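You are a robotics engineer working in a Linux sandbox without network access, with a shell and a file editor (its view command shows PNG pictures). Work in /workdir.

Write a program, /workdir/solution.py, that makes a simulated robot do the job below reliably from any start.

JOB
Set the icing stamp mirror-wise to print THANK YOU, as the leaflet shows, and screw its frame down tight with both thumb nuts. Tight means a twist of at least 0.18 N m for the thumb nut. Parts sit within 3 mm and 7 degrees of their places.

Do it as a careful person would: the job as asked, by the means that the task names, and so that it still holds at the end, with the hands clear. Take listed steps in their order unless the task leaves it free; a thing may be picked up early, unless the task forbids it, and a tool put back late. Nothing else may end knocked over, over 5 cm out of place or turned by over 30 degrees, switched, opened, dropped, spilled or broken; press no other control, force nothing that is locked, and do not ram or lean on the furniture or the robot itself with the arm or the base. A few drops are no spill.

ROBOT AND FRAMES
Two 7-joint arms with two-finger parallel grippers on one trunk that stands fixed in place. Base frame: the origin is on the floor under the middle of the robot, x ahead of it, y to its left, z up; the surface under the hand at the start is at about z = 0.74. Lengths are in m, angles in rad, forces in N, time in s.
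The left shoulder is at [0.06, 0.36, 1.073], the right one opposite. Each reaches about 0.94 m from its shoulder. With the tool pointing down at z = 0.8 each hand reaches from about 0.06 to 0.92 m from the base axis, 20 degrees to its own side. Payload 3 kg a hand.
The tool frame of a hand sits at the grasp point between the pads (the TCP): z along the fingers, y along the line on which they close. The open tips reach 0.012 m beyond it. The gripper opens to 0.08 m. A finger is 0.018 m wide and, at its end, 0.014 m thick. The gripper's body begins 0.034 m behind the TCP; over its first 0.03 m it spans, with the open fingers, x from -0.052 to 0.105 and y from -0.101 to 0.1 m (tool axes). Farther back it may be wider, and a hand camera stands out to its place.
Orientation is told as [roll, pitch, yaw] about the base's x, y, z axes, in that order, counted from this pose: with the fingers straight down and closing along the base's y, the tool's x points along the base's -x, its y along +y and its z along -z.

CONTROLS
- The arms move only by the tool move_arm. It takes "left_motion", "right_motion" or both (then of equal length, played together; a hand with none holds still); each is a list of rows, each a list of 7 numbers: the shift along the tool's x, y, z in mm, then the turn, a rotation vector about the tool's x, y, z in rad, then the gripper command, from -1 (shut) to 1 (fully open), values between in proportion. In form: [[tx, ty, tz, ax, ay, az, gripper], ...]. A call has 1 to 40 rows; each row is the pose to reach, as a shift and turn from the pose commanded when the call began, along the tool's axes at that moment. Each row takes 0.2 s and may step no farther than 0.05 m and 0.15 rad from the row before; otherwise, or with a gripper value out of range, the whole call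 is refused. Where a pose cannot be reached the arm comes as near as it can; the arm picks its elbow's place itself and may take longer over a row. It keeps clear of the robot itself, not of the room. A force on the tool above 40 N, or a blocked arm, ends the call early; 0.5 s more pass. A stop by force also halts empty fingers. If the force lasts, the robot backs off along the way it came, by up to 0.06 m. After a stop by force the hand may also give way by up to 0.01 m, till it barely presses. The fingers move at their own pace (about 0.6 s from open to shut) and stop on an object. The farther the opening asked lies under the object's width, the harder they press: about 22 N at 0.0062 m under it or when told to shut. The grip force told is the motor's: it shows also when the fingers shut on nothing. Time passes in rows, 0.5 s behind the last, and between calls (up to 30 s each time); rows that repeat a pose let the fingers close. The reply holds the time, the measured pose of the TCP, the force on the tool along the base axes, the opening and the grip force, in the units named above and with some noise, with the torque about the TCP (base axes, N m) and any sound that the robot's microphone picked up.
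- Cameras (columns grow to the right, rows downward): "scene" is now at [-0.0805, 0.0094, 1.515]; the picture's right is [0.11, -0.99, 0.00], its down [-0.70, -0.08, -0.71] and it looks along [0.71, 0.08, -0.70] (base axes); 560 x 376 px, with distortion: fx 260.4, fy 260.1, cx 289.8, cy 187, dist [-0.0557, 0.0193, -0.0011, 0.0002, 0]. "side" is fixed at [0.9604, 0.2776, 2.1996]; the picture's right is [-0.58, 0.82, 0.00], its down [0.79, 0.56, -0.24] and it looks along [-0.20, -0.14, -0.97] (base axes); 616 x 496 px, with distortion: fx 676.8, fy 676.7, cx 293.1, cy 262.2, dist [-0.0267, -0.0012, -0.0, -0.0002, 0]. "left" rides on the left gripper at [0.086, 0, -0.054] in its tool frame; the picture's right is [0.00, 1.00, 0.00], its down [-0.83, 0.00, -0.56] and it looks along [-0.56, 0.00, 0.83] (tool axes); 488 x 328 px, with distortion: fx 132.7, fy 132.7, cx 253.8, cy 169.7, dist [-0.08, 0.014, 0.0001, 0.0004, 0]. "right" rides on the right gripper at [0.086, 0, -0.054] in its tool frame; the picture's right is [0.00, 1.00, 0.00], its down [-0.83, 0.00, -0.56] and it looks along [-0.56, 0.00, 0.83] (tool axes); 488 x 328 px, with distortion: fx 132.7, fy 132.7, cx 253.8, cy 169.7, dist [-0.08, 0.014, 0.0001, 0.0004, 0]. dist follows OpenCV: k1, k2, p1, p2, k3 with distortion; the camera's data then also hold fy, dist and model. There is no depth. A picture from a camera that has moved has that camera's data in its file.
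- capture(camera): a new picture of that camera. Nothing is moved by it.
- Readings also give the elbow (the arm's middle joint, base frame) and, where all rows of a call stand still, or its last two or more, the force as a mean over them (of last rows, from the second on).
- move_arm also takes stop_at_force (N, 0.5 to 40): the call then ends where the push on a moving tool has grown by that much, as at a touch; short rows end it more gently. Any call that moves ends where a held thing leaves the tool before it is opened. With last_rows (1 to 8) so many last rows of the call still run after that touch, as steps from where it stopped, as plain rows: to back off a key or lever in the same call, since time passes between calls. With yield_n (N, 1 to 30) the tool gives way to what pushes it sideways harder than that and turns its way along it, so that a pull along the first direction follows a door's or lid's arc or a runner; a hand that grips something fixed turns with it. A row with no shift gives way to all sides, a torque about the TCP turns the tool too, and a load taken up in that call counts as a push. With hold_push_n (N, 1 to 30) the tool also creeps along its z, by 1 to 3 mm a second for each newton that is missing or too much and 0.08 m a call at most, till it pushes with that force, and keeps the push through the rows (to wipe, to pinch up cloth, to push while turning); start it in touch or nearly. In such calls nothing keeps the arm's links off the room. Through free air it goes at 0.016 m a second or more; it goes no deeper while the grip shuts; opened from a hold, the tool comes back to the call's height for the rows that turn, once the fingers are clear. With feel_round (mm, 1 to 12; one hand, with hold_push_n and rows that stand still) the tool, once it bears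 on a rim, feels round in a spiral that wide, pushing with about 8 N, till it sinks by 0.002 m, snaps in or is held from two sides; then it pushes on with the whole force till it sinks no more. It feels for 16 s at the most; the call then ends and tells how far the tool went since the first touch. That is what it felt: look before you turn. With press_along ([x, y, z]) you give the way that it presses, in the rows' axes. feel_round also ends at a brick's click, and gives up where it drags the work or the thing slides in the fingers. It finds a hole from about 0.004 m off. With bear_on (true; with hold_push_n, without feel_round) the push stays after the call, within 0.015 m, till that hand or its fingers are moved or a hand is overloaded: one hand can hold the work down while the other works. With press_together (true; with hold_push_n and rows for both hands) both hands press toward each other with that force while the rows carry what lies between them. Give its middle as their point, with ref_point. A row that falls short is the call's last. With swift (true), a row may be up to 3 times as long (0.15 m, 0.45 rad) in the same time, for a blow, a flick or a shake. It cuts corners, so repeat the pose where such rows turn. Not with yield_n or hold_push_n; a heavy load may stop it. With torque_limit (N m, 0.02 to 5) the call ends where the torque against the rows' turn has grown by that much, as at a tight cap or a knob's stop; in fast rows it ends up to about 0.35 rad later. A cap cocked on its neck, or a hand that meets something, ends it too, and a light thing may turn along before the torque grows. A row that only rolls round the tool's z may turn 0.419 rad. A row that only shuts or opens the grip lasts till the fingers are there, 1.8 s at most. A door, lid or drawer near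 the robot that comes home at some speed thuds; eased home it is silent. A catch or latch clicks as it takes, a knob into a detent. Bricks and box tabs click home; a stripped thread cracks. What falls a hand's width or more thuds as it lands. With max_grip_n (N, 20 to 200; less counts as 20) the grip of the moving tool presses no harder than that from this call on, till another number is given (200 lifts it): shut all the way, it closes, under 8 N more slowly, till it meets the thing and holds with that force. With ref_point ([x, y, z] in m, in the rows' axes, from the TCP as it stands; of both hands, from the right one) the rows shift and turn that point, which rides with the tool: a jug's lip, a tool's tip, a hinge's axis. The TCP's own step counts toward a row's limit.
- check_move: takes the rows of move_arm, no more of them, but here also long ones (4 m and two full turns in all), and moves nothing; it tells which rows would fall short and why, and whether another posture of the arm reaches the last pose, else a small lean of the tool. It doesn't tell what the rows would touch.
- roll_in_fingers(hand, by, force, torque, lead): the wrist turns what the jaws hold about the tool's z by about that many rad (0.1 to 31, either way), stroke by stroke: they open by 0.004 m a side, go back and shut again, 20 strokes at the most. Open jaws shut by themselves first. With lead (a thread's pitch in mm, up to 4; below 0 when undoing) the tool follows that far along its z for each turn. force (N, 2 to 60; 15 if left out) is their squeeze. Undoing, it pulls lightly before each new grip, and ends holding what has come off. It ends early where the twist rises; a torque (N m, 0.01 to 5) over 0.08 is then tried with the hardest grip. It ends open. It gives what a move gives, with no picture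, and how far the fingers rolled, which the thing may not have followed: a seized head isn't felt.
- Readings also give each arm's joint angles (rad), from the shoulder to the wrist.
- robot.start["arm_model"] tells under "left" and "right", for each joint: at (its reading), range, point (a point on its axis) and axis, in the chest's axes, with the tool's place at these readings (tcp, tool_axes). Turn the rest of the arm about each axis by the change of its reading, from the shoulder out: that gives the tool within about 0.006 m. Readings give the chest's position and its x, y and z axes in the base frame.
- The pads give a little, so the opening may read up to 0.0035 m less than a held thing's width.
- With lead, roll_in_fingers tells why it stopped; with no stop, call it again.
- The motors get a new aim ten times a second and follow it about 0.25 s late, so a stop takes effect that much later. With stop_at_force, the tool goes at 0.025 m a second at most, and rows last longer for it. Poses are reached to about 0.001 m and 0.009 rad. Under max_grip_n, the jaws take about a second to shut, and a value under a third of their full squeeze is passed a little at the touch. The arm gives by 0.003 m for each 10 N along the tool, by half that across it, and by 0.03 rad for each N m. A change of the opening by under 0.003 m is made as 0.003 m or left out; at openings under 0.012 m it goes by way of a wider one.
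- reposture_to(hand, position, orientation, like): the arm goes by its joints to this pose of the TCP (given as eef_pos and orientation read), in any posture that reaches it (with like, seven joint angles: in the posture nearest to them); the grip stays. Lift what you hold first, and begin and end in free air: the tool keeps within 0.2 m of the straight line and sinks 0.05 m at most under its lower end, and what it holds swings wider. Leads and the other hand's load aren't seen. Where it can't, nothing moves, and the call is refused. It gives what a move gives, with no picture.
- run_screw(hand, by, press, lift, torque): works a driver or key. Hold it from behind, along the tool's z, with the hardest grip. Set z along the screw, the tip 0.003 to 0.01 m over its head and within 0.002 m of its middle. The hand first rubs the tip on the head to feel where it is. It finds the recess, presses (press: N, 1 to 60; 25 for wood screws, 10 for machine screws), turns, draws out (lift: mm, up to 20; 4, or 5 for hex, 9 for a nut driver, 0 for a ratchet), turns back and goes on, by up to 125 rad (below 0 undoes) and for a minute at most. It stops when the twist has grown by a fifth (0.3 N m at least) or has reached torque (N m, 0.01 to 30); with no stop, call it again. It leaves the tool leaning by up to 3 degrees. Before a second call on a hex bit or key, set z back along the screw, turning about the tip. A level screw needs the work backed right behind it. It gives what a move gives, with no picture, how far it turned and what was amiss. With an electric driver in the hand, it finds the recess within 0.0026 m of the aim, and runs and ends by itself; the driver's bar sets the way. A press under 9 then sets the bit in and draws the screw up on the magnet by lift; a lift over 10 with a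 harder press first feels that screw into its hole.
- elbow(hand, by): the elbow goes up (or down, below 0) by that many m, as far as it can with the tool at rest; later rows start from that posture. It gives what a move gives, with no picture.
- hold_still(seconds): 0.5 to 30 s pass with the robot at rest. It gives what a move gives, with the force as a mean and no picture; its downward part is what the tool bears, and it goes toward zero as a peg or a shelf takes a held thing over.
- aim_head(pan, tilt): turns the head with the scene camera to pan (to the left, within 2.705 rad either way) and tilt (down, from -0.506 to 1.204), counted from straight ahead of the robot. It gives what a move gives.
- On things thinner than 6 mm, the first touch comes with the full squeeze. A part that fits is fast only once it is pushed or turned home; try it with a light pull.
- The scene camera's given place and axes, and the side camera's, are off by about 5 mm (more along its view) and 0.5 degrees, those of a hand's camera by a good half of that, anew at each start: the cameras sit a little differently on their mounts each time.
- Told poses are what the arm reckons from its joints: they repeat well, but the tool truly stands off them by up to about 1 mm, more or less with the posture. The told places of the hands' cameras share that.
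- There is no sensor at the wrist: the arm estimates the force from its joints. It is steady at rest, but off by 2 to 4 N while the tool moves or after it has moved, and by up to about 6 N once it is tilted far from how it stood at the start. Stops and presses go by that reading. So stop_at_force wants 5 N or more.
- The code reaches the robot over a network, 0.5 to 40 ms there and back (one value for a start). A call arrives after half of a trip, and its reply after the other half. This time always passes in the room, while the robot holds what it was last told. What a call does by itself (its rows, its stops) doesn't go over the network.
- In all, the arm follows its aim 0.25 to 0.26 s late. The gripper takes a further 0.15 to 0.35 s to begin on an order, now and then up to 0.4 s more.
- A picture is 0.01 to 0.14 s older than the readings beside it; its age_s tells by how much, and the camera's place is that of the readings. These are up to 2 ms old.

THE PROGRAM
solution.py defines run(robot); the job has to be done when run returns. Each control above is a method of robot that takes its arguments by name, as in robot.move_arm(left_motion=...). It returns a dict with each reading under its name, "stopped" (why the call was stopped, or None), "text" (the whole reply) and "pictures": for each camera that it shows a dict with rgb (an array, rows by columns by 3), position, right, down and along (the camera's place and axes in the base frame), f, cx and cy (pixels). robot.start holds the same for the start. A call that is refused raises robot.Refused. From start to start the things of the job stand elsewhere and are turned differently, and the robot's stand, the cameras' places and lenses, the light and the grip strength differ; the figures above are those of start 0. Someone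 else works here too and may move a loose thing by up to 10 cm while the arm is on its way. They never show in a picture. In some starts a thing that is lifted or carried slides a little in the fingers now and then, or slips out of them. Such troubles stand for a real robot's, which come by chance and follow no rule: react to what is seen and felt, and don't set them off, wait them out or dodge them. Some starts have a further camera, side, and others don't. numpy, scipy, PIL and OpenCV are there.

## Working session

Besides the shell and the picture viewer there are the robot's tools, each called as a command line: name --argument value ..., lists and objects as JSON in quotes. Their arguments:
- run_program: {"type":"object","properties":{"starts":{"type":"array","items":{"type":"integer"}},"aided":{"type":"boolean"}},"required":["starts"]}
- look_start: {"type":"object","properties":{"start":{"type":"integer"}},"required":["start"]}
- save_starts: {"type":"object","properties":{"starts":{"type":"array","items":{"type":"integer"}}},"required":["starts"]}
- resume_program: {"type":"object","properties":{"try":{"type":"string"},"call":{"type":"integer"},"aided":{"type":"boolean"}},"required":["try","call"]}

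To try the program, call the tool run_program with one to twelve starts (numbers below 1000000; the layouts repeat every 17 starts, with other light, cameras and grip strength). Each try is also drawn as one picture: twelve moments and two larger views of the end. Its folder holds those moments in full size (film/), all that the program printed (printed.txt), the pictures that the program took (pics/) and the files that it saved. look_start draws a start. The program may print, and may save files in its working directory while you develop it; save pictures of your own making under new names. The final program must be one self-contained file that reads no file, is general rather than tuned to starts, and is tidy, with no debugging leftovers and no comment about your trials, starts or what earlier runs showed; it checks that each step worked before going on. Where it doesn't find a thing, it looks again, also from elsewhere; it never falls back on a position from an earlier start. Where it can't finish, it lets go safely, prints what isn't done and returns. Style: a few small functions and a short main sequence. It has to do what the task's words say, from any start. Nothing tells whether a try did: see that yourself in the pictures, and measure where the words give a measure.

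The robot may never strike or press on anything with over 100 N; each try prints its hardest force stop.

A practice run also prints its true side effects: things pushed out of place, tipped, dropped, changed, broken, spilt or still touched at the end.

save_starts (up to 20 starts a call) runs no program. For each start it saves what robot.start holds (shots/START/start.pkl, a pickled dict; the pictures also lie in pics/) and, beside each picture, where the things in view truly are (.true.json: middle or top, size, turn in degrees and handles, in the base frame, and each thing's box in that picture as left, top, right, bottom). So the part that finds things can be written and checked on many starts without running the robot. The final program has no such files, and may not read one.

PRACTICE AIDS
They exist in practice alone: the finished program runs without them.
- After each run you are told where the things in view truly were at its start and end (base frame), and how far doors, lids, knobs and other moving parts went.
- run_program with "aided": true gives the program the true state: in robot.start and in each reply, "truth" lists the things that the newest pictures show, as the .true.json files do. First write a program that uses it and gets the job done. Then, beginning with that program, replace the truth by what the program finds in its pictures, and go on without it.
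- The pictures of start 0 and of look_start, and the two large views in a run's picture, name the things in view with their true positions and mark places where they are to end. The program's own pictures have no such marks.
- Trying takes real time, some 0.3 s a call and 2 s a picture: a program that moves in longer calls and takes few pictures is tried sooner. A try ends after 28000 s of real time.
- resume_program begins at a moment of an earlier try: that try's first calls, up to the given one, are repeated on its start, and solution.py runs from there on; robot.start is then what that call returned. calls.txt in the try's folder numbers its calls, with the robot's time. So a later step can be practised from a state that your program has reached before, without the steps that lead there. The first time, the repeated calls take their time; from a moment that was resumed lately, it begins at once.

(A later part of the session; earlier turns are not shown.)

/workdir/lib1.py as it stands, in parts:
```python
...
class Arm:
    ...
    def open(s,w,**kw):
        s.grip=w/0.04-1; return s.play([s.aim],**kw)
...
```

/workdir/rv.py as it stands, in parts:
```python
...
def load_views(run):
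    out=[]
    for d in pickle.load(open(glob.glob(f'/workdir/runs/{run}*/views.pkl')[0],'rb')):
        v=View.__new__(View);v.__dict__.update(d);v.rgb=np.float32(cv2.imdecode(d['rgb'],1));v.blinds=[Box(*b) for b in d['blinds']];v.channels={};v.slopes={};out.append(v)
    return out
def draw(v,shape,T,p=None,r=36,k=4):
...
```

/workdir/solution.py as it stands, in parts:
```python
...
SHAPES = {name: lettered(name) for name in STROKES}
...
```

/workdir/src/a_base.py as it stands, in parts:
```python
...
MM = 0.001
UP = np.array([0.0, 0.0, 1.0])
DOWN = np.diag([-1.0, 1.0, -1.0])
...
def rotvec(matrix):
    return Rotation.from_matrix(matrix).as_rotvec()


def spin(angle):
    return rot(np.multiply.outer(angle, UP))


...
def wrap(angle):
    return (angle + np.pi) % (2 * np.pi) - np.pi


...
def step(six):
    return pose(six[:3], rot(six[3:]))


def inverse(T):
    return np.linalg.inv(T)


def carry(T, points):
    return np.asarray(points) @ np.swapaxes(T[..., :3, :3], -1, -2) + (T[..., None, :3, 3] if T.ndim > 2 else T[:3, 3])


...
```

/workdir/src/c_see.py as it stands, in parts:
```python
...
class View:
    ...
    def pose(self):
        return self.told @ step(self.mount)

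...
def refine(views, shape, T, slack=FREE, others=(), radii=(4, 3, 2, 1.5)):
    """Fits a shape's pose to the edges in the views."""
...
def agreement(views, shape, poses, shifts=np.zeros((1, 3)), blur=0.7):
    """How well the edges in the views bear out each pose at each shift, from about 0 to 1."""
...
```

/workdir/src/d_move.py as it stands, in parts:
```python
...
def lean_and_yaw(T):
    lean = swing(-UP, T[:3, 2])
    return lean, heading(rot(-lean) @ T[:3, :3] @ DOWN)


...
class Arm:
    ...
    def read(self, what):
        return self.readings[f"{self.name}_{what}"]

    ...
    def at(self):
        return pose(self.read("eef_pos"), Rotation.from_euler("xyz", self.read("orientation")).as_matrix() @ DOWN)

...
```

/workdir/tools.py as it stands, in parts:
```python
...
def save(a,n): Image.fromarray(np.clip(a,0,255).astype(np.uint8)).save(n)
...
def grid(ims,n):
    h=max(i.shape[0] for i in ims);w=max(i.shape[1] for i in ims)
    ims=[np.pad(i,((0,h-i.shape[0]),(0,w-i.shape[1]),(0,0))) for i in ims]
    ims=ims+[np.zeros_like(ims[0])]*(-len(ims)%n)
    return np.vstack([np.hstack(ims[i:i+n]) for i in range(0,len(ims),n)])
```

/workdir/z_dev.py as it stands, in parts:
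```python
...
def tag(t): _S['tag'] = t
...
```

```bash
cd /workdir && ls -t | head -40 && ls runs && cat x4.py && for f in $(ls -t x*.py | head -5); do echo "== $f"; [ $f != x_res.py ] && cat $f; done; cat mkres.py; cat rv.py
```

```text
t10.py
t9.py
runs
solution.py
x_res.py
x6.py
x5.py
x4.py
z_dev.py
x3.py
v
x2.py
mkres.py
x1.py
t8.py
rv.py
t7.out
build.sh
src
t2.out
dev.py
t2.py
t7.py
p.out
t6.py
t5.py
ex1.py
t4.py
mounts.pkl
t_mounts.py
t1.py
t3.py
glyphs.pkl
data.py
ex2.py
show.py
lib1.py
geo2.py
cal0.npy
002_start0
003_start0
004_start0
005_start0
006_start0
007_start0
008_start0
009_start0
010_start0
011_start0
012_start9
013_start0
013_start1
013_start2
013_start3
013_start4
013_start5
014_start10
014_start11
014_start12
014_start13
014_start14
014_start15
014_start16
014_start26
014_start6
014_start7
014_start8
015_start12
016_start15
017_start15
018_start15
019_start15
020_start15
021_start15
022_start15
023_start15
024_start15
025_start0
def experiment(robot):
    s=restore(robot,STATE)
    check_type(s,s.arms[0]);lay_frame(s)
    for arm in list(s.arms): bring(s,'nut',stud_of(arm),[arm])
    state(s,'nuts on');log(truth('nut'),truth('stamp'))
    A,B=s.arms
    hold_block(s,B);log('hold',ftool(B.at),B.read('contact_force'))
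    A.opening=0.036;G=s.block@stud_of(A)@tool([0,0,9*MM]);A.travel(raised(G));A.go(G,stop_at_force=8);A.settle(G)
    state(s,'ready')
    for k in range(3):
        A.readings=robot.roll_in_fingers(hand=A.name,by=25,lead=1.0);A.look();log(ftool(A.at),A.read('width'),truth('nut'),truth('block'))
        if A.readings['stopped']: break
    A.aim=A.at;A.opening=0.036;state(s,'down')
== x_res.py
== x6.py
def experiment(robot):
    s=restore(robot,STATE);A=s.arm_on(1);A.aim=A.at;A.opening=0.04
    def nut():
        A.look();return [(t['yaw']) for t in _S['last'] if ('nut' in t['name'] and t['centre'][1]>0.1) or 'block' in t['name']]
    log(nut())
    A.readings=robot.roll_in_fingers(hand='left',by=9,lead=1.0);A.aim=A.at
    log(nut(),truth('nut'))
    p=np.r_[0.748,0.170,0.7955]
    def stroke(lim,step,n):
        A.opening=0.034;A.go(tool(p,0.4));A.settle(tool(p,0.4),0.7*MM);m0=A.read('moment')[2];y0=lean_and_yaw(A.at)[1];A.opening=0
        r=A.play(tool(p,0.4-step*np.r_[[0]*5,np.arange(1,n+1)]),torque_limit=lim);m1=A.read('moment')[2];f=A.read('gripper_force');y1=lean_and_yaw(A.at)[1]
        A.grip(0.034)
        log('lim',lim,'stopped',not r,'turned %.0f'%np.degrees(y0-y1),'m %.2f %.2f %.2f'%(m0,m1,A.read('moment')[2]),f,nut());return not r
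    for lim in (0.1,0.13,0.16,0.19,0.22,0.25,0.28,0.31):
        n=0
        for k in range(8):
            n+=stroke(lim,0.05,16)
            if n==3 or (lim>0.2 and k==3): break
    for k in range(4): stroke(1,0.05,16)
    for k in range(4): stroke(1,0.14,12)
== x5.py
def experiment(robot):
    s=restore(robot,STATE);A,B=s.arms;A.aim=A.at;A.opening=0.04
    p=np.r_[0.7493,-0.0892,0.7955]
    def nut():
        A.look();return [(t['yaw'],t['centre']) for t in _S['last'] if ('nut' in t['name'] and t['centre'][1]<0) or 'block' in t['name']]
    def stroke(lim,step,n):
        A.opening=0.04;A.go(tool(p,0.6));A.settle(tool(p,0.6));A.grip(0);m0=A.read('moment')[2];y0=lean_and_yaw(A.at)[1]
        r=A.play(tool(p,0.6-step*np.arange(1,n+1)),torque_limit=lim)
        log('lim',lim,'stopped',not r,'turned %.0f'%np.degrees(y0-lean_and_yaw(A.at)[1]),'m %.2f'%(A.read('moment')[2]-m0),A.read('width'),A.read('gripper_force'),nut());A.grip(0.04);return not r
    log(nut())
    for k in range(6):
        if stroke(0.1,0.05,20): break
    for lim in (0.1,0.14,0.14,0.18,0.18,0.22,0.22,0.26,0.26,0.3,0.3,0.35,0.35,0.4,0.4,0.5,0.5,0.7,0.7): stroke(lim,0.03,20)
== x4.py
def experiment(robot):
    s=restore(robot,STATE)
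    check_type(s,s.arms[0]);lay_frame(s)
    for arm in list(s.arms): bring(s,'nut',stud_of(arm),[arm])
    state(s,'nuts on');log(truth('nut'),truth('stamp'))
    A,B=s.arms
    hold_block(s,B);log('hold',ftool(B.at),B.read('contact_force'))
    A.opening=0.036;G=s.block@stud_of(A)@tool([0,0,9*MM]);A.travel(raised(G));A.go(G,stop_at_force=8);A.settle(G)
    state(s,'ready')
    for k in range(3):
        A.readings=robot.roll_in_fingers(hand=A.name,by=25,lead=1.0);A.look();log(ftool(A.at),A.read('width'),truth('nut'),truth('block'))
        if A.readings['stopped']: break
    A.aim=A.at;A.opening=0.036;state(s,'down')
== x3.py
def truth(word):
    return ' '.join('%s %s yaw %s tilt %s'%(t['name'],t['centre'],t['yaw'],t['tilt']) for t in _S['last'] if word in t['name'])
def experiment(robot):
    s=restore(robot,STATE);A=s.use(s.arm_on(1));tag('frame')
    lip=tool([0,-50.5*MM,13*MM],0)
    A.opening=0.014
    A.travel(raised(s.block@FRAME_SEAT@lip));v=A.look();s.locate_block([v]);log('block',fmt(s.block),truth('stamp'))
    A.settle(moved(s.block@FRAME_SEAT@lip,[0,0,0.022]));v=A.look();s.locate_block([v]);log('block',fmt(s.block),truth('stamp'))
    A.travel(raised(s.frame@lip));v=A.look();s.frame=locate([v],FRAME,s.frame);log('frame',fmt(s.frame))
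    A.go(s.frame@lip,stop_at_force=8);A.settle(s.frame@lip);A.grip(0);log(A.read('width'),ftool(A.at))
    def held():
        v=A.look();F=locate([v],FRAME,A.at@inverse(lip),slack=FREE);H=inverse(A.at@inverse(lip))@F
        log('held',H[:3,3]*1e3,np.degrees(rotvec(H[:3,:3])),truth('stamp'));return inverse(A.at)@F
    held();A.rise();held()
    goal=s.block@FRAME_SEAT@lip
    A.travel(raised(goal))
    for dx,dy,da in ((0,0,0),(0.8,0,0),(0,0.8,0),(0,-0.8,0),(0,0,0.8),(1.6,0,0),(0,1.6,0),(0,-1.6,0),(0,0,1.6),(0,0,0)):
        G=s.block@FRAME_SEAT@pose([dx*MM,dy*MM,0],spin(np.radians(da)))@lip
        A.settle(moved(G,[0,0,0.022]));log('TRY',dx,dy,da,ftool(A.at));held()
        A.go(G,stop_at_force=8);held()
        A.go(moved(G,[0,0,0.022]))
# usage: mkres.py state.pkl body.py -> x_res.py (STATE bytes + body)
import sys,pickle
open('x_res.py','w').write('STATE = %r\n'%open(sys.argv[1],'rb').read()+open(sys.argv[2]).read())
import glob,pickle,time,sys
for f in sorted(glob.glob('/workdir/src/[a-z]_*.py')): exec(compile(open(f).read(),f,'exec'))
from tools import save,grid,up
np.set_printoptions(suppress=True,linewidth=200,precision=2)
def load_views(run):
    out=[]
    for d in pickle.load(open(glob.glob(f'/workdir/runs/{run}*/views.pkl')[0],'rb')):
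        v=View.__new__(View);v.__dict__.update(d);v.rgb=np.float32(cv2.imdecode(d['rgb'],1));v.blinds=[Box(*b) for b in d['blinds']];v.channels={};v.slopes={};out.append(v)
    return out
def draw(v,shape,T,p=None,r=36,k=4):
    im=up(v.rgb,k).clip(0,255).astype(np.uint8).copy()
    for e in shape.parts if shape else ():
        px,n,l,s=outline(v,e,T);l=l*~hidden(v.pose[:3,3],carry(T,e.points),v.blinds)
        for q,nn,ss in zip(px[l>0],n[l>0],s[l>0]):
            a=(q+0.5+0.5j)*k-0.5-0.5j;b=a+nn*k*ss
            cv2.line(im,(int(a.real*16),int(a.imag*16)),(int(b.real*16),int(b.imag*16)),(0,255,0),1,cv2.LINE_AA,4)
            cv2.circle(im,(int(a.real*16),int(a.imag*16)),16,(255,0,0),-1,cv2.LINE_AA,4)
    if r is None: return im
    u=v.project(np.array(T[:3,3] if p is None else p));x,y=int(np.clip(u.real,0,488)),int(np.clip(u.imag,0,328))
    return np.pad(im,((r*k,r*k),(r*k,r*k),(0,0)))[y*k:(y+2*r)*k,x*k:(x+2*r)*k].copy()
```

```bash
cd /workdir && cut -c1-260 runs/025_start15/log.txt | head -80; echo; cut -c1-260 runs/024_start15/log.txt | head -60
```

```text
[1 0s] [(-91.0, [0.749, 0.005, 0.771]), (89.0, [0.749, -0.089, 0.785])]
[7 1171s]   in hand thumb nut [ 0.6  -0.59 10.1 ] yaw 33.0 tilt 0 w 0.0261
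[7 1171s] lim 0.1 stopped False turned 57 m -0.09 0.0261 37.5 [(-90.0, [0.75, 0.004, 0.771]), (33.0, [0.749, -0.09, 0.785])]
[16 1183s]   in hand thumb nut [-0.23 -0.74 10.6 ] yaw -24.0 tilt 0 w 0.0261
[16 1183s] lim 0.1 stopped False turned 57 m -0.13 0.0261 38.0 [(-90.0, [0.75, 0.004, 0.771]), (-24.0, [0.749, -0.09, 0.785])]
[24 1192s]     move_arm ['stopped in row 4 (right hand): the torque grew by the amount asked; the commanded pose is now the measured one']
[25 1192s]   in hand thumb nut [ 0.8  -0.72 10.5 ] yaw -32.0 tilt 0 w 0.0261
[25 1192s] lim 0.1 stopped True turned 8 m 0.13 0.0261 37.7 [(-90.0, [0.75, 0.004, 0.771]), (-32.0, [0.749, -0.09, 0.785])]
[31 1198s]     move_arm ['stopped in row 3 (right hand): the torque grew by the amount asked; the commanded pose is now the measured one']
[32 1198s]   in hand thumb nut [ 0.79 -0.79 10.9 ] yaw -34.0 tilt 0 w 0.0258
[32 1198s] lim 0.1 stopped True turned 2 m 0.09 0.0258 38.3 [(-90.0, [0.75, 0.004, 0.771]), (-34.0, [0.749, -0.09, 0.785])]
[40 1205s]     move_arm ['stopped in row 7 (right hand): the torque grew by the amount asked; the commanded pose is now the measured one']
[41 1205s]   in hand thumb nut [ 0.75 -0.54 10.4 ] yaw -43.0 tilt 0 w 0.0258
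[41 1205s] lim 0.14 stopped True turned 10 m 0.06 0.0258 38.0 [(-90.0, [0.75, 0.004, 0.771]), (-43.0, [0.749, -0.09, 0.785])]
[49 1215s]     move_arm ['stopped in row 13 (right hand): the torque grew by the amount asked; the commanded pose is now the measured one']
[50 1215s]   in hand thumb nut [ 0.65 -0.59 10.2 ] yaw -63.0 tilt 0 w 0.0255
[50 1215s] lim 0.14 stopped True turned 20 m 0.15 0.0255 37.9 [(-90.0, [0.75, 0.004, 0.771]), (-63.0, [0.749, -0.09, 0.785])]
[56 1224s]   in hand thumb nut [ 0.01 -0.61 10.3 ] yaw -98.0 tilt 0 w 0.0258
[56 1224s] lim 0.18 stopped False turned 34 m 0.09 0.0258 37.6 [(-90.0, [0.75, 0.004, 0.771]), (-98.0, [0.749, -0.09, 0.785])]
[64 1234s]     move_arm ['stopped in row 11 (right hand): the torque grew by the amount asked; the commanded pose is now the measured one']
[65 1234s]   in hand thumb nut [ 1.29 -0.47 10.91] yaw -115.0 tilt 0 w 0.0255
[65 1234s] lim 0.18 stopped True turned 18 m 0.16 0.0255 38.0 [(-90.0, [0.75, 0.004, 0.771]), (-115.0, [0.749, -0.09, 0.785])]
[73 1246s]     move_arm ['stopped in row 16 (right hand): the torque grew by the amount asked; the commanded pose is now the measured one']
[74 1246s]   in hand thumb nut [ 0.37 -0.36 10.  ] yaw -141.0 tilt 0 w 0.0261
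[74 1246s] lim 0.22 stopped True turned 26 m 0.21 0.0261 37.7 [(-90.0, [0.75, 0.004, 0.771]), (-141.0, [0.749, -0.09, 0.785])]
[80 1254s]   in hand thumb nut [ 0.2  -0.38 10.6 ] yaw -175.0 tilt 0 w 0.0261
[80 1254s] lim 0.22 stopped False turned 34 m 0.00 0.0261 38.1 [(-91.0, [0.75, 0.004, 0.771]), (-175.0, [0.749, -0.09, 0.785])]
[88 1266s]     move_arm ['stopped in row 15 (right hand): the torque grew by the amount asked; the commanded pose is now the measured one']
[89 1266s]   in hand thumb nut [ 1.27 -0.44 10.01] yaw 161.0 tilt 0 w 0.0261
[89 1266s] lim 0.26 stopped True turned 24 m -0.04 0.0261 38.4 [(-91.0, [0.749, 0.004, 0.771]), (161.0, [0.748, -0.09, 0.785])]
[97 1274s]     move_arm ['stopped in row 4 (right hand): the torque grew by the amount asked; the commanded pose is now the measured one']
[98 1274s]   in hand thumb nut [ 0.24 -0.4  11.1 ] yaw 161.0 tilt 0 w 0.0255
[98 1274s] lim 0.26 stopped True turned 6 m 0.11 0.0255 38.0 [(-91.0, [0.75, 0.004, 0.771]), (161.0, [0.749, -0.09, 0.785])]
[103 1281s]     move_arm ['stopped in row 6 (right hand): the torque grew by the amount asked; the commanded pose is now the measured one']
[104 1281s]   in hand thumb nut [ 0.16 -0.47 10.8 ] yaw 160.0 tilt 0 w 0.0255
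[104 1281s] lim 0.3 stopped True turned 8 m 0.02 0.0255 38.3 [(-91.0, [0.75, 0.004, 0.771]), (160.0, [0.749, -0.09, 0.785])]
[110 1292s]   in hand thumb nut [ 1.2  -0.18 10.6 ] yaw 137.0 tilt 0 w 0.0255
[110 1292s] lim 0.3 stopped False turned 34 m 0.09 0.0255 38.4 [(-91.0, [0.749, 0.004, 0.771]), (137.0, [0.748, -0.09, 0.785])]
[115 1297s]     move_arm ['stopped in row 3 (right hand): the torque grew by the amount asked; the commanded pose is now the measured one']
[116 1297s]   in hand thumb nut [ 1.51 -0.12 10.4 ] yaw 137.0 tilt 0 w 0.0255
[116 1297s] lim 0.35 stopped True turned 3 m -0.07 0.0255 37.8 [(-91.0, [0.749, 0.004, 0.771]), (137.0, [0.748, -0.09, 0.785])]
[121 1302s]     move_arm ['stopped in row 4 (right hand): the torque grew by the amount asked; the commanded pose is now the measured one']
[122 1302s]   in hand thumb nut [ 1.44 -0.08 10.9 ] yaw 136.0 tilt 0 w 0.0255
[122 1302s] lim 0.35 stopped True turned 4 m 0.00 0.0255 37.3 [(-91.0, [0.749, 0.004, 0.771]), (136.0, [0.748, -0.09, 0.785])]
[127 1309s]     move_arm ['stopped in row 9 (right hand): the torque grew by the amount asked; the commanded pose is now the measured one']
[128 1309s]   in hand thumb nut [ 1.15 -0.37 10.7 ] yaw 130.0 tilt 0 w 0.0255
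[128 1309s] lim 0.4 stopped True turned 11 m -0.19 0.0255 37.7 [(-91.0, [0.749, 0.004, 0.771]), (130.0, [0.748, -0.09, 0.785])]
[134 1317s]     move_arm ['stopped in row 8 (right hand): the torque grew by the amount asked; the commanded pose is now the measured one']
[135 1317s]   in hand thumb nut [ 1.15 -0.15 10.6 ] yaw 129.0 tilt 0 w 0.0255
[135 1317s] lim 0.4 stopped True turned 11 m -0.17 0.0255 38.0 [(-91.0, [0.749, 0.004, 0.771]), (129.0, [0.748, -0.09, 0.785])]
[142 1328s]   in hand thumb nut [ 2.48  0.14 10.5 ] yaw 112.0 tilt 0 w 0.0258
[142 1328s] lim 0.5 stopped False turned 33 m 0.32 0.0258 38.3 [(-91.0, [0.749, 0.004, 0.771]), (112.0, [0.747, -0.09, 0.785])]
[150 1338s]     move_arm ['stopped in row 7 (right hand): the torque grew by the amount asked; the commanded pose is now the measured one']
[151 1338s]   in hand thumb nut [ 2.36 -0.99 10.  ] yaw 108.0 tilt 0 w 0.0258
[151 1338s] lim 0.5 stopped True turned 9 m -0.03 0.0258 37.8 [(-91.0, [0.749, 0.003, 0.771]), (108.0, [0.747, -0.091, 0.785])]
[158 1348s]   in hand thumb nut [ 3.81 -0.56 10.2 ] yaw 105.0 tilt 0 w 0.0255
[158 1348s] lim 0.7 stopped False turned 34 m 0.18 0.0255 38.1 [(-92.0, [0.748, 0.003, 0.771]), (105.0, [0.746, -0.091, 0.785])]
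[167 1360s]   in hand thumb nut [ 5.45 -0.48 10.37] yaw 104.0 tilt 0 w 0.0255
[167 1360s] lim 0.7 stopped False turned 34 m 0.31 0.0255 37.2 [(-92.0, [0.747, 0.003, 0.771]), (104.0, [0.744, -0.091, 0.785])]
[168 1362s] END real 628 cpu 2 pictures 23 elbows 0.2621 -0.3001 0cut: runs/025_start15/log.txt: No such file or directory
```

```bash
cd /workdir && cut -c1-220 runs/025_start0/log.txt | grep -v "in hand\|move_arm" | head -60; ls runs/025_start0 runs/024_start15; cat runs/025_start0/printed.txt | head; tail -n 30 runs/022_start15/log.txt | cut -c1-400
```

```text
[1 0s] [90.0, -146.0]
[2 167s]     roll_in_fingers ['fingers rolled: 9.006', 'strokes: 5']
[3 167s] [91.0, 54.0] thumb nut [0.747, 0.17, 0.785] yaw 54.0 tilt 0; thumb nut [0.577, -0.07, 0.757] yaw -97.0 tilt 0;
[9 177s] lim 0.1 stopped True turned 15 m -0.08 -0.03 -0.01 22.3 [90.0, 40.0]
[14 184s] lim 0.1 stopped True turned 2 m -0.02 0.02 -0.02 22.0 [90.0, 37.0]
[19 193s] lim 0.1 stopped False turned 46 m 0.07 0.02 0.07 21.9 [90.0, -9.0]
[24 202s] lim 0.1 stopped False turned 46 m 0.09 0.08 0.05 22.6 [90.0, -55.0]
[29 212s] lim 0.1 stopped False turned 46 m 0.08 0.03 0.01 21.8 [90.0, -100.0]
[34 224s] lim 0.1 stopped True turned 38 m 0.08 0.18 0.17 21.6 [90.0, -138.0]
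[39 233s] lim 0.13 stopped False turned 46 m 0.10 -0.01 0.03 22.2 [90.0, 176.0]
[44 242s] lim 0.13 stopped False turned 46 m 0.15 0.06 -0.04 21.9 [90.0, 141.0]
[51 250s] lim 0.13 stopped True turned 3 m 0.17 0.08 0.14 21.8 [90.0, 140.0]
[56 256s] lim 0.13 stopped True turned 3 m 0.12 0.10 0.15 21.8 [90.0, 135.0]
[61 262s] lim 0.13 stopped True turned 0 m 0.15 0.10 0.11 21.7 [90.0, 133.0]
[67 268s] lim 0.16 stopped True turned 2 m 0.13 0.15 0.14 21.7 [90.0, 129.0]
[72 273s] lim 0.16 stopped True turned 1 m 0.11 0.03 0.13 21.7 [90.0, 128.0]
[77 278s] lim 0.16 stopped True turned 5 m 0.14 0.02 0.09 21.6 [90.0, 124.0]
[82 283s] lim 0.19 stopped True turned 4 m 0.15 0.08 0.13 21.8 [90.0, 123.0]
[90 290s] lim 0.19 stopped True turned 5 m 0.13 0.01 0.09 22.2 [90.0, 123.0]
[95 296s] lim 0.19 stopped True turned 4 m 0.11 -0.03 0.09 22.2 [90.0, 123.0]
[100 301s] lim 0.22 stopped True turned 5 m 0.03 0.03 0.18 21.9 [90.0, 123.0]
[105 306s] lim 0.22 stopped True turned 11 m 0.16 0.05 0.07 22.4 [90.0, 119.0]
[110 312s] lim 0.22 stopped True turned 10 m 0.04 0.00 0.05 21.9 [90.0, 119.0]
[115 318s] lim 0.25 stopped True turned 11 m 0.01 0.00 0.05 22.2 [90.0, 118.0]
[120 327s] lim 0.25 stopped False turned 45 m 0.12 0.26 0.08 22.0 [90.0, 115.0]
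[125 337s] lim 0.25 stopped True turned 23 m 0.06 0.03 0.10 22.0 [90.0, 114.0]
[130 343s] lim 0.25 stopped True turned 13 m 0.03 0.02 0.21 21.9 [90.0, 115.0]
[135 350s] lim 0.28 stopped True turned 16 m 0.11 0.12 0.18 22.2 [90.0, 114.0]
[140 356s] lim 0.28 stopped True turned 17 m 0.08 0.13 0.12 22.1 [90.0, 114.0]
[145 365s] lim 0.28 stopped False turned 45 m 0.07 0.24 0.04 22.4 [90.0, 113.0]
[150 372s] lim 0.28 stopped True turned 16 m 0.04 0.08 0.11 21.7 [90.0, 113.0]
[155 381s] lim 0.31 stopped False turned 45 m 0.09 0.19 0.09 21.8 [89.0, 112.0]
[160 392s] lim 0.31 stopped False turned 45 m 0.08 0.05 -0.02 21.7 [89.0, 111.0]
[165 402s] lim 0.31 stopped False turned 46 m 0.06 0.05 0.00 22.9 [89.0, 110.0]
[172 412s] lim 0.31 stopped True turned 19 m 0.11 0.25 0.09 22.1 [89.0, 110.0]
[177 420s] lim 1 stopped False turned 46 m 0.12 0.09 0.12 22.2 [89.0, 109.0]
[182 429s] lim 1 stopped False turned 46 m 0.12 0.06 0.09 22.1 [89.0, 109.0]
[187 438s] lim 1 stopped False turned 46 m 0.08 0.03 0.03 22.0 [89.0, 108.0]
[193 447s] lim 1 stopped False turned 45 m 0.12 0.02 0.04 22.4 [89.0, 107.0]
[198 456s] lim 1 stopped False turned 96 m 0.10 0.18 0.12 22.6 [90.0, 108.0]
[203 465s] lim 1 stopped False turned 96 m 0.13 0.19 0.16 22.1 [90.0, 108.0]
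[209 475s] lim 1 stopped False turned 96 m 0.08 0.05 0.02 21.6 [90.0, 107.0]
[214 485s] lim 1 stopped False turned 96 m 0.05 0.05 0.03 22.0 [90.0, 107.0]
[214 485s] END real 1039 cpu 2 pictures 42 elbows 0.3182 -0.2412 0
runs/024_start15:
calls.txt
film
film.png
log.txt
pics
printed.txt
solution.py
views.pkl

runs/025_start0:
calls.txt
film
film.png
log.txt
pics
printed.txt
solution.py
views.pkl
[94 955s]   locate FRAME 1 0.34 moved [ 3.01 -0.09  0.  ] 1.55
[95 957s]   go True (749.8 100.1 808.0 yaw 1.7 lean 0) err [-0.01 -0.59  0.7 ] F [-0.9, 0.8, 1.0]
[99 960s]   go True (749.8 100.1 799.5 yaw 1.7 lean 0) err [-0.01 -0.09 -0.1 ] F [-1.1, 0.6, 0.1]
[102 963s]   locate FRAME 1 0.46 moved [-4.12 -0.1   0.  ] -1.92
[102 963s]    looks nut 1.00
[102 963s]  check True (-94.3 0.3 14.8 yaw 94.0 tilt 0.0) TRUE thumb nut d=[ 0.9 -0.4 -0.4] yaw 29.0 tilt 0
[102 963s] STATE bring nut
[115 982s] examine right nut -> nut 0.92 (660.1 -160.1 757.5 yaw 1.3 tilt 0.0) TRUE thumb nut d=[-0.1  0.1 -0.5] yaw 177.0 tilt 0
[115 982s]  take right (660.1 -160.1 766.5 yaw 1.3 lean 0) open 46 cost 3.5
[124 998s]   in hand thumb nut [ 0.34 -0.61  8.  ] yaw 177.0 tilt 1 w 0.0261
[124 998s]  held [0.23 0.   8.5 ] width 0.0261 38.2
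[127 1000s]   in hand thumb nut [-0.27  0.03  8.5 ] yaw 175.0 tilt 1 w 0.0261
[127 1000s]   locate FRAME 1 0.43 moved [ 0.44 -1.25  0.  ] 1.43
[128 1002s]   go True (751.0 -89.2 807.9 yaw 1.2 lean -0) err [-0.2  -0.01 -0.5 ] F [-1.1, 2.1, -0.5]
[133 1006s]   go True (751.0 -89.2 799.4 yaw 1.2 lean -0) err [-0.5   0.69 -0.4 ] F [-1.2, 2.6, 0.7]
[136 1008s]   locate FRAME 1 0.45 moved [-0.65 -0.7   0.  ] -0.17
[136 1008s]    looks nut 1.00
[136 1008s]  check True (93.2 -0.4 14.8 yaw 91.8 tilt 0.0) TRUE thumb nut d=[ 0.6  0.1 -0.4] yaw 177.0 tilt 0
[136 1008s] STATE nuts on
[136 1008s] thumb nut [0.75, 0.099, 0.791] yaw 28.0 tilt 0; thumb nut [0.75, -0.089, 0.791] yaw 177.0 tilt 0; stamp block [0.75, 0.005, 0.771] yaw -90.0 tilt 0; stamp frame [0.75, 0.004, 0.784] yaw -90.0 tilt 0;
[141 1019s] hold (713.9 97.9 791.4 yaw -89.3 lean 0) [-4.9, 2.1, 11.5]
[145 1024s] STATE ready
[146 1094s]     roll_in_fingers ['fingers rolled: 15.882', 'strokes: 6']
[147 1094s] (749.9 -88.6 799.4 yaw -9.4 lean -1) 0.0414 thumb nut [0.75, 0.099, 0.791] yaw 28.0 tilt 0; thumb nut [0.75, -0.089, 0.788] yaw -14.0 tilt 0; stamp block [0.75, 0.005, 0.771] yaw -90.0 tilt 0;
[148 1160s]     roll_in_fingers ['fingers rolled: 16.947', 'strokes: 6']
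[149 1160s] (748.6 -89.5 798.6 yaw -79.5 lean -0) 0.0408 thumb nut [0.75, 0.099, 0.791] yaw 28.0 tilt 0; thumb nut [0.749, -0.089, 0.785] yaw 89.0 tilt 0; stamp block [0.749, 0.005, 0.771] yaw -91.0 tilt 0;
[150 1216s]     roll_in_fingers ['fingers rolled: 5.934', 'strokes: 6', 'stopped: it turns too hard, or the strokes slip, at about 0.35 N m']
[151 1216s] (747.9 -89.0 797.8 yaw 120.1 lean 1) 0.0402 thumb nut [0.75, 0.099, 0.791] yaw 28.0 tilt 0; thumb nut [0.749, -0.089, 0.785] yaw 135.0 tilt 0; stamp block [0.75, 0.005, 0.771] yaw -91.0 tilt 0;
[151 1216s] STATE down
[151 1216s] END real 874 cpu 5 pictures 33 elbows 0.4351 -0.3739 9
```

```bash
cd /workdir && grep -rh "stopped: " runs/00[789]* runs/01[01]* runs/023* --include=*.txt | cut -c1-260 | sort | uniq -c | sort -rn | head -20; cut -c1-300 runs/023_start15/log.txt | head -30
```

```text
      1 ['fingers rolled: 13.648', 'strokes: 7', 'stopped: the twist at the wrist rose to the torque asked for'] 186.9 the twist at the wrist rose to the torque asked for [0.7478, 0.17, 0.7981] [-0.024, -0.005, -2.918] [-0.11, -0.04, 0.1] [-0.3, 1.2, 11.7]
[1 0s] [(-89.0, [0.748, 0.007, 0.771]), (177.0, [0.66, -0.16, 0.757])]
[8 268s]     move_arm ['stopped in row 3 (right hand): the torque grew by the amount asked; the commanded pose is now the measured one']
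[9 268s]   in hand stamp block [-49.36  80.5   24.1 ] yaw -89.0 tilt 0 w 0.0051
[9 268s] lim 0.1 stopped True turned 3 m 0.13 0.0051 38.3 [(-89.0, [0.749, 0.005, 0.771]), (177.0, [0.66, -0.16, 0.757])]
[17 275s]     move_arm ['stopped in row 3 (right hand): the torque grew by the amount asked; the commanded pose is now the measured one']
[18 275s]   in hand stamp block [-49.26  80.42  24.5 ] yaw -89.0 tilt 0 w 0.0051
[18 275s] lim 0.1 stopped True turned 2 m 0.04 0.0051 37.5 [(-89.0, [0.749, 0.005, 0.771]), (177.0, [0.66, -0.16, 0.757])]
[26 285s]   in hand stamp block [ 0.35 93.9  24.4 ] yaw -89.0 tilt 0 w 0.0051
[26 285s] lim 0.14 stopped False turned 34 m -0.12 0.0051 38.0 [(-89.0, [0.749, 0.005, 0.771]), (177.0, [0.66, -0.16, 0.757])]
[33 297s]   in hand stamp block [-0.31 93.8  24.7 ] yaw -89.0 tilt 0 w 0.0051
[33 297s] lim 0.14 stopped False turned 34 m -0.12 0.0051 37.8 [(-89.0, [0.749, 0.005, 0.771]), (177.0, [0.66, -0.16, 0.757])]
[39 307s]   in hand stamp block [-0.21 93.8  24.4 ] yaw -89.0 tilt 0 w 0.0051
[39 307s] lim 0.18 stopped False turned 34 m -0.09 0.0051 37.9 [(-89.0, [0.749, 0.005, 0.771]), (177.0, [0.66, -0.16, 0.757])]
[48 318s]   in hand stamp block [ 0.37 93.2  24.7 ] yaw -89.0 tilt 0 w 0.0051
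[48 318s] lim 0.18 stopped False turned 34 m -0.16 0.0051 38.1 [(-89.0, [0.749, 0.004, 0.771]), (177.0, [0.66, -0.16, 0.757])]
[57 331s]   in hand stamp block [ 0.74 93.1  24.7 ] yaw -89.0 tilt 0 w 0.0051
[57 331s] lim 0.22 stopped False turned 34 m 0.04 0.0051 38.0 [(-89.0, [0.749, 0.004, 0.771]), (177.0, [0.66, -0.16, 0.757])]
[65 341s]     move_arm ['stopped in row 7 (right hand): the torque grew by the amount asked; the commanded pose is now the measured one']
[66 341s]   in hand stamp block [-36.71  85.78  24.1 ] yaw -89.0 tilt 0 w 0.0051
[66 341s] lim 0.22 stopped True turned 11 m 0.09 0.0051 38.3 [(-89.0, [0.749, 0.004, 0.771]), (177.0, [0.66, -0.16, 0.757])]
[75 351s]   in hand stamp block [-0.37 93.4  24.2 ] yaw -89.0 tilt 0 w 0.0051
[75 351s] lim 0.26 stopped False turned 34 m -0.20 0.0051 38.4 [(-89.0, [0.749, 0.004, 0.771]), (177.0, [0.66, -0.16, 0.757])]
[84 364s]   in hand stamp block [ 0.76 94.   24.6 ] yaw -89.0 tilt 0 w 0.0051
[84 364s] lim 0.26 stopped False turned 34 m 0.14 0.0051 37.7 [(-89.0, [0.748, 0.005, 0.771]), (177.0, [0.66, -0.16, 0.757])]
[93 376s]   in hand stamp block [ 0.73 93.6  24.6 ] yaw -89.0 tilt 0 w 0.0051
[93 376s] lim 0.3 stopped False turned 34 m 0.01 0.0051 38.5 [(-89.0, [0.749, 0.004, 0.771]), (177.0, [0.66, -0.16, 0.757])]
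[100 387s]   in hand stamp block [-0.67 93.9  24.7 ] yaw -89.0 tilt 0 w 0.0051
[100 387s] lim 0.3 stopped False turned 34 m 0.23 0.0051 37.8 [(-89.0, [0.749, 0.005, 0.771]), (177.0, [0.66, -0.16, 0.757])]
[108 398s]   in hand stamp block [ 0.05 93.21 23.16] yaw -89.0 tilt 0 w 0.0051
[108 398s] lim 0.35 stopped False turned 34 m 0.11 0.0051 38.1 [(-89.0, [0.749, 0.004, 0.771]), (177.0, [0.66, -0.16, 0.757])]
```

```bash
cd /workdir && cat t9.py; echo ------; cat t10.py; echo -----; cat t6.py
```

```text
exec(open('/workdir/rv.py').read())
V=load_views('022')
T0=pose([0.750,0.0048,BLOCK_TOP],spin(np.radians(-90)))
for v in V:
    if v.call in (102,136,147,149,151):
        T=refine([v],STAMP,T0,FLAT,radii=(8,5,3,2,1.5));side=1 if v.hand=='left' else -1
        out=[]
        for z0 in (8.6,11.5,14.8):
          for slack in ([0,0,5,0,0,0],[.5,.5,5,0,0,0],[5,5,5,0,0,0]):
            N=refine([v],NUT,T@pose([-side*0.094,0,z0*MM]),np.array(slack)*MM,radii=(5,3,2,1.5));out.append(N[2,3]*1e3)
        print(v.call,(T[:2,3]*1e3).round(1),'%.2f'%np.degrees(heading(T)),'%.2f'%agreement([v],STAMP,T[None]).item(),np.round(out,1),'%.2f'%merit([v],'nut',N),[t['centre'][2] for t in v.truth if 'nut' in t['name'] and (t['centre'][1]>0)==(side>0)])
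V=load_views('020');S=[v for v in V if v.tag=='survey' and v.call<=80]
for v in S: v.mount=np.array(v.mount)
sp=busy_spots(S);U=np.array([0.728,-0.326,0.75]);d=np.linalg.norm(sp[:,:2]-U[:2],axis=1);print(len(sp),d.argmin(),(sp[d.argmin()]-U)*1e3)
c=np.r_[sp[d.argmin(),:2],0.757];close=best_views(S,c,4);f=recognise(close,c,WIDE);print(f[:2],(f[2][:3,3]-U)*1e3)
TU=pose(U,spin(np.radians(-159)));print(best_fit(close,[(0,'U',TU)],1,())[:2])
save(grid([draw(v,SHAPES['U'],TU,k=5) for v in close],4),'v/a.png')
------
from t6 import *
def ink(views,c):
    pts=c+plane((-14*MM,15*MM),(-14*MM,15*MM),0,MM)
    out=[]
    for v in views:
        col,sight=v.plan(pts);g=col[...,1]
        out.append(np.median(g)-np.percentile(g,4))
    return np.sort(out)
def one(i):
    S,C,tr=setup(i);V=[c['view'] for c in C]
    Q=busy_spots(V)
    ex=[placed(tpose(tfind(S,'block'),0.77),[box((-111,111),(-52,52),(-99,99))])[0],placed(tpose(tfind(S,'stamp frame'),0.77),[box((-108,108),(-52,52),(-99,99))])[0]]
    P=np.array([t['centre'] for t in tr]);out=[];r=0
    for q in Q:
        if any((abs(carry(inverse(T),q))<h).all() for T,h in ex): continue
        W=best_views(V,q,4)
        if len(W)>1:
            d=np.linalg.norm(P[:,:2]-q[:2],axis=1);j=d.argmin();r+=1
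            if d[j]>0.02 or P[j,2]<0.756: out.append('%s%d:%.2f'%('F' if d[j]>0.035 else 'n' if d[j]>0.02 else 'T',r,ink(W,q)[-2]))
    return out
for i,r in enumerate(Pool(2).imap(one,range(17))): print(i,*r,flush=True)
-----
from dev import *
from multiprocessing import Pool
cv2.setNumThreads(0)
MO=pickle.load(open('mounts.pkl','rb'))
FING=[box((-11,11),(s*38,s*70)[::s],(-60,13)) for s in (1,-1)]+[box((-54,38),(-102,102),(-100,-33))]
def setup(i):
    S,M=views_of(i,MO[i])
    C=[c for c in S if c['tag']=='survey']
    for c in C: c['view'].blinds=placed(c['tool'],FING)
    tr={}
    for c in C:
        for t in c['truth']:
            if 'tile' in t['name'] or 'nut' in t['name']: tr[(t['name'],tuple(t['centre']))]=t
    return S,C,list(tr.values())
def feats(i):
    S,C,tr=setup(i)
    cell=2*MM
    grid_=plane((0.48,0.96),(-0.52,0.56),0.76,cell)
    b=tpose(tfind(S,'board'),0.752)
    out=[]
    for c in C:
        v=c['view']
        col,sight=v.plan(grid_)
        rel=v.pose[:3,3]-grid_
        steep=rel[...,2]/np.linalg.norm(rel,axis=-1)
        F=np.stack([col[...,1],col[...,0]-col[...,2],col[...,1]-col[...,2]],-1)
        q=np.uint8(np.clip((F-[4.5,0,0])*[70,70,70]+128,0,255))
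        bg=(cv2.medianBlur(q,31).astype(np.float32)-128)/70+[4.5,0,0]
        out.append((np.float32(F-bg),np.float32(sight*steep**4*(steep>0.55))))
    return grid_,out,tr
if __name__=='__main__':
    ims=[]
    for i in map(int,sys.argv[1:]):
        g,out,tr=feats(i)
        W=sum(w for _,w in out)+1e-6
        mean=lambda f: sum(f(r)*w for r,w in out)/W
        maps=[mean(lambda r:r[...,0])*300+128,mean(lambda r:abs(r[...,0]))*600,mean(lambda r:abs(r[...,1]))*600]
        for m in maps:
            im=np.dstack([m]*3).clip(0,255).astype(np.uint8)
            for t in tr: cv2.circle(im,(int((t['centre'][1]+0.52)/0.002),int((t['centre'][0]-0.48)/0.002)),14,(255,0,0),1)
            ims.append(im[::-1,::-1])
    save(grid(ims,3),'v/a.png')
```

```bash
cd /workdir && cat > t11.py <<'E'
exec(open('/workdir/rv.py').read())
V=load_views('020')
print([(v.call,v.tag,round(v.width,3)) for v in V if v.width<0.03][:12])
E
python t11.py; grep -n "in hand\| held\|take" runs/020_start15/log.txt | head -20 | cut -c1-200
```

```text
[(98, 'take', 0.019), (101, 'fit K', 0.019), (110, 'check K', 0.027), (124, 'take', 0.019), (127, 'fit N', 0.019), (136, 'check N', 0.027), (152, 'take', 0.019), (155, 'fit A', 0.019), (164, 'check A', 0.027), (179, 'take', 0.019), (182, 'fit H', 0.019), (189, 'check H', 0.027)]
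18:[92 172s]  take left (698.7 160.3 772.0 yaw -111.2 lean 0) open 39 cost 2.7
19:[98 184s]   in hand letter k tile [-0.41  0.57  7.7 ] yaw -111.0 tilt 0 w 0.0192
20:[98 184s]  held [-0.27 -0.    9.7 ] width 0.0192 37.7
21:[101 187s]   in hand letter k tile [-0.2   0.13  7.9 ] yaw -89.0 tilt 0 w 0.0192
29:[117 206s]  take left (529.4 213.9 772.0 yaw -53.0 lean 0) open 39 cost 2.7
30:[124 220s]   in hand letter n tile [-0.   -0.16  8.3 ] yaw -53.0 tilt 0 w 0.0192
31:[124 220s]  held [ 0.3  0.  10.3] width 0.0192 38.3
32:[127 224s]   in hand letter n tile [-0.61 -0.43  8.8 ] yaw -89.0 tilt 0 w 0.0192
40:[146 249s]  take right (578.9 -217.7 772.0 yaw 49.4 lean 0) open 39 cost 2.7
41:[152 263s]   in hand letter a tile [-0.38 -0.6   8.  ] yaw -131.0 tilt 0 w 0.0192
42:[152 263s]  held [ 0.09  0.   10.  ] width 0.0192 38.1
43:[155 267s]   in hand letter a tile [ 0.58 -0.58  7.9 ] yaw -90.0 tilt 0 w 0.0192
51:[174 288s]  take right (602.2 -269.3 772.0 yaw 170.6 lean 0) open 39 cost 2.7
52:[179 297s]   in hand letter h tile [ 1.05 -0.29  8.4 ] yaw 171.0 tilt 0 w 0.0192
53:[179 297s]  held [ 0.38  0.   10.4 ] width 0.0192 38.1
54:[182 301s]   in hand letter h tile [ 1.09 -0.49  8.5 ] yaw 92.0 tilt 0 w 0.0192
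64:[202 328s]  take left (702.8 207.4 769.0 yaw -103.8 lean 0) open 39 cost 1.8
65:[208 340s]   in hand letter t tile [-0.86 -0.19  5.6 ] yaw -104.0 tilt 0 w 0.0192
66:[208 340s]  held [-0.58  0.    7.6 ] width 0.0192 37.7
68:[226 371s]  take right (587.1 -233.7 772.0 yaw -0.8 lean 0) open 39 cost 2.7
```

```bash
cd /workdir && cat > t11.py <<'E'
exec(open('/workdir/rv.py').read())
V=load_views('020')+load_views('022')
ims=[]
rng=np.random.default_rng(0)
for k,v in enumerate(V):
    if v.tag.startswith('fit') and v.width<0.03:
        kind=v.tag.split()[1]
        u=V[k-1]
        out=[]
        for w in (u,v):
            t=min(w.truth,key=lambda t:np.linalg.norm(np.array(t.get('centre',(9,9,9)))-w.at[:3,3]))
            yaw=np.radians(t['yaw']);ty=lean_and_yaw(w.at)[1]
            flip=abs(wrap(yaw-ty))>1.5
            H=pose((9 if kind=='nut' else 10)*MM*UP,DOWN@spin(np.pi*flip))
            w.blinds=w.blinds[:5]
            for trial in range(3):
                d=np.r_[rng.normal(0,2)*MM,0,rng.normal(0,2)*MM,0,rng.normal(0,0.08),0]*(trial>0)
                T=refine([w],SHAPES[kind],w.at@H@step(d),np.array([5*MM,0,5*MM,0,0.2,0]),radii=(5,3,2,1.5))
                E=inverse(w.at@H)@T
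                out.append('(%.1f %.1f %.0f|%.2f)'%(E[0,3]*1e3*(-1 if flip else 1),E[2,3]*1e3,np.degrees(rotvec(E[:3,:3])[1])*(-1 if flip else 1),agreement([w],SHAPES[kind],T[None]).item()))
                if trial==0: ims.append(draw(w,SHAPES[kind],T,r=30,k=4))
            out.append('true %s'%(carry(inverse(w.at),t['centre'])[[0,2]]*1e3*[-1,-1]+[0,8.25]).round(1))
        print(kind,*out)
save(grid(ims,6),'v/a.png')
E
python t11.py
```

```text
K (5.4 -3.5 -4|0.52) (5.4 -3.5 -4|0.52) (-0.4 2.1 -3|0.33) true [0.4 0.5] (1.2 0.5 -10|0.38) (1.0 -4.9 12|0.23) (1.2 0.5 -10|0.38) true [0.2 0.4]
N (-0.2 0.7 -8|0.48) (-0.2 0.7 -8|0.48) (-0.2 0.7 -8|0.48) true [ 0. -0.] (1.1 -0.3 -9|0.42) (1.1 -0.3 -9|0.42) (1.0 -0.2 -9|0.42) true [ 0.6 -0.5]
A (0.2 0.4 -6|0.63) (-0.6 -0.1 -21|0.39) (0.2 0.3 -6|0.63) true [0.4 0.2] (0.0 0.6 -8|0.47) (-0.0 0.6 -8|0.47) (0.0 0.6 -8|0.47) true [-0.6  0.3]
H (0.3 0.1 -8|0.51) (0.3 0.2 -8|0.50) (0.3 0.1 -8|0.50) true [-1.1 -0.2] (-1.1 0.8 -6|0.42) (8.6 4.3 -13|0.23) (-1.1 0.8 -6|0.42) true [-1.1 -0.3]
T (-0.7 1.2 -5|0.70) (-0.6 1.2 -5|0.71) (-0.0 0.6 4|0.65) true [-0.3  0.8] (-3.1 3.7 -8|0.43) (-3.1 3.7 -8|0.41) (-2.1 0.9 -26|0.25) true [-0.6  0.5]
heart (0.3 0.7 -4|0.51) (0.3 0.7 -4|0.51) (0.3 0.7 -4|0.51) true [-0.8  0.2] (0.6 0.3 -3|0.43) (0.5 0.4 -5|0.41) (0.5 0.4 -5|0.41) true [ 0.4 -0.3]
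U (2.9 -1.1 -4|0.48) (2.9 -1.1 -4|0.48) (2.8 -1.0 -5|0.48) true [-0.5  0. ] (-0.2 0.6 -8|0.42) (-0.2 0.6 -8|0.42) (-0.2 0.6 -8|0.42) true [-0.6 -0.5]
O (1.2 0.9 -5|0.61) (-0.8 -4.6 19|0.42) (1.3 0.8 -5|0.61) true [0.3 0.5] (0.6 1.5 -10|0.39) (0.6 1.5 -10|0.39) (1.6 0.6 1|0.38) true [0.6 0.4]
Y (1.3 -0.4 0|0.43) (0.5 0.4 -3|0.43) (1.3 -0.5 1|0.45) true [-0.2 -0. ] (0.1 0.5 0|0.46) (0.1 0.5 0|0.46) (0.1 0.5 0|0.46) true [ 0.6 -0.3]
heart (-0.3 1.4 -8|0.54) (-0.3 1.4 -8|0.54) (-0.9 1.6 16|0.46) true [-0.1  0.4] (0.4 0.6 -5|0.35) (0.4 0.6 -5|0.35) (0.4 0.6 -5|0.35) true [0.2 0.4]
nut (1.6 -0.1 0|0.91) (1.6 -0.1 0|0.91) (1.6 -0.1 0|0.91) true [ 0.4 -0.1] (4.7 -2.2 1|0.88) (4.6 -2.1 1|0.88) (-12.4 4.6 -23|0.41) true [-0.  -0.1]
nut (1.6 -0.1 -0|0.91) (1.7 -0.1 -0|0.91) (1.6 -0.1 -0|0.91) true [ 0.1 -0.8] (3.7 -1.6 0|0.88) (4.1 -1.9 -1|0.88) (3.7 -1.6 0|0.88) true [ 0.2 -0.9]
nut (2.2 -0.4 -1|0.89) (2.3 -0.5 -1|0.89) (2.2 -0.4 -1|0.89) true [0.8 0.1] (3.0 -1.0 2|0.84) (3.0 -1.0 2|0.84) (3.0 -1.0 2|0.84) true [ 0.1 -0.6]
nut (1.2 -0.0 -1|0.85) (7.1 -7.5 12|0.47) (1.2 -0.0 -1|0.85) true [-0.3  0.3] (2.8 -1.5 0|0.88) (1.9 0.5 -13|0.74) (2.8 -1.5 0|0.88) true [ 0.3 -0.3]
```

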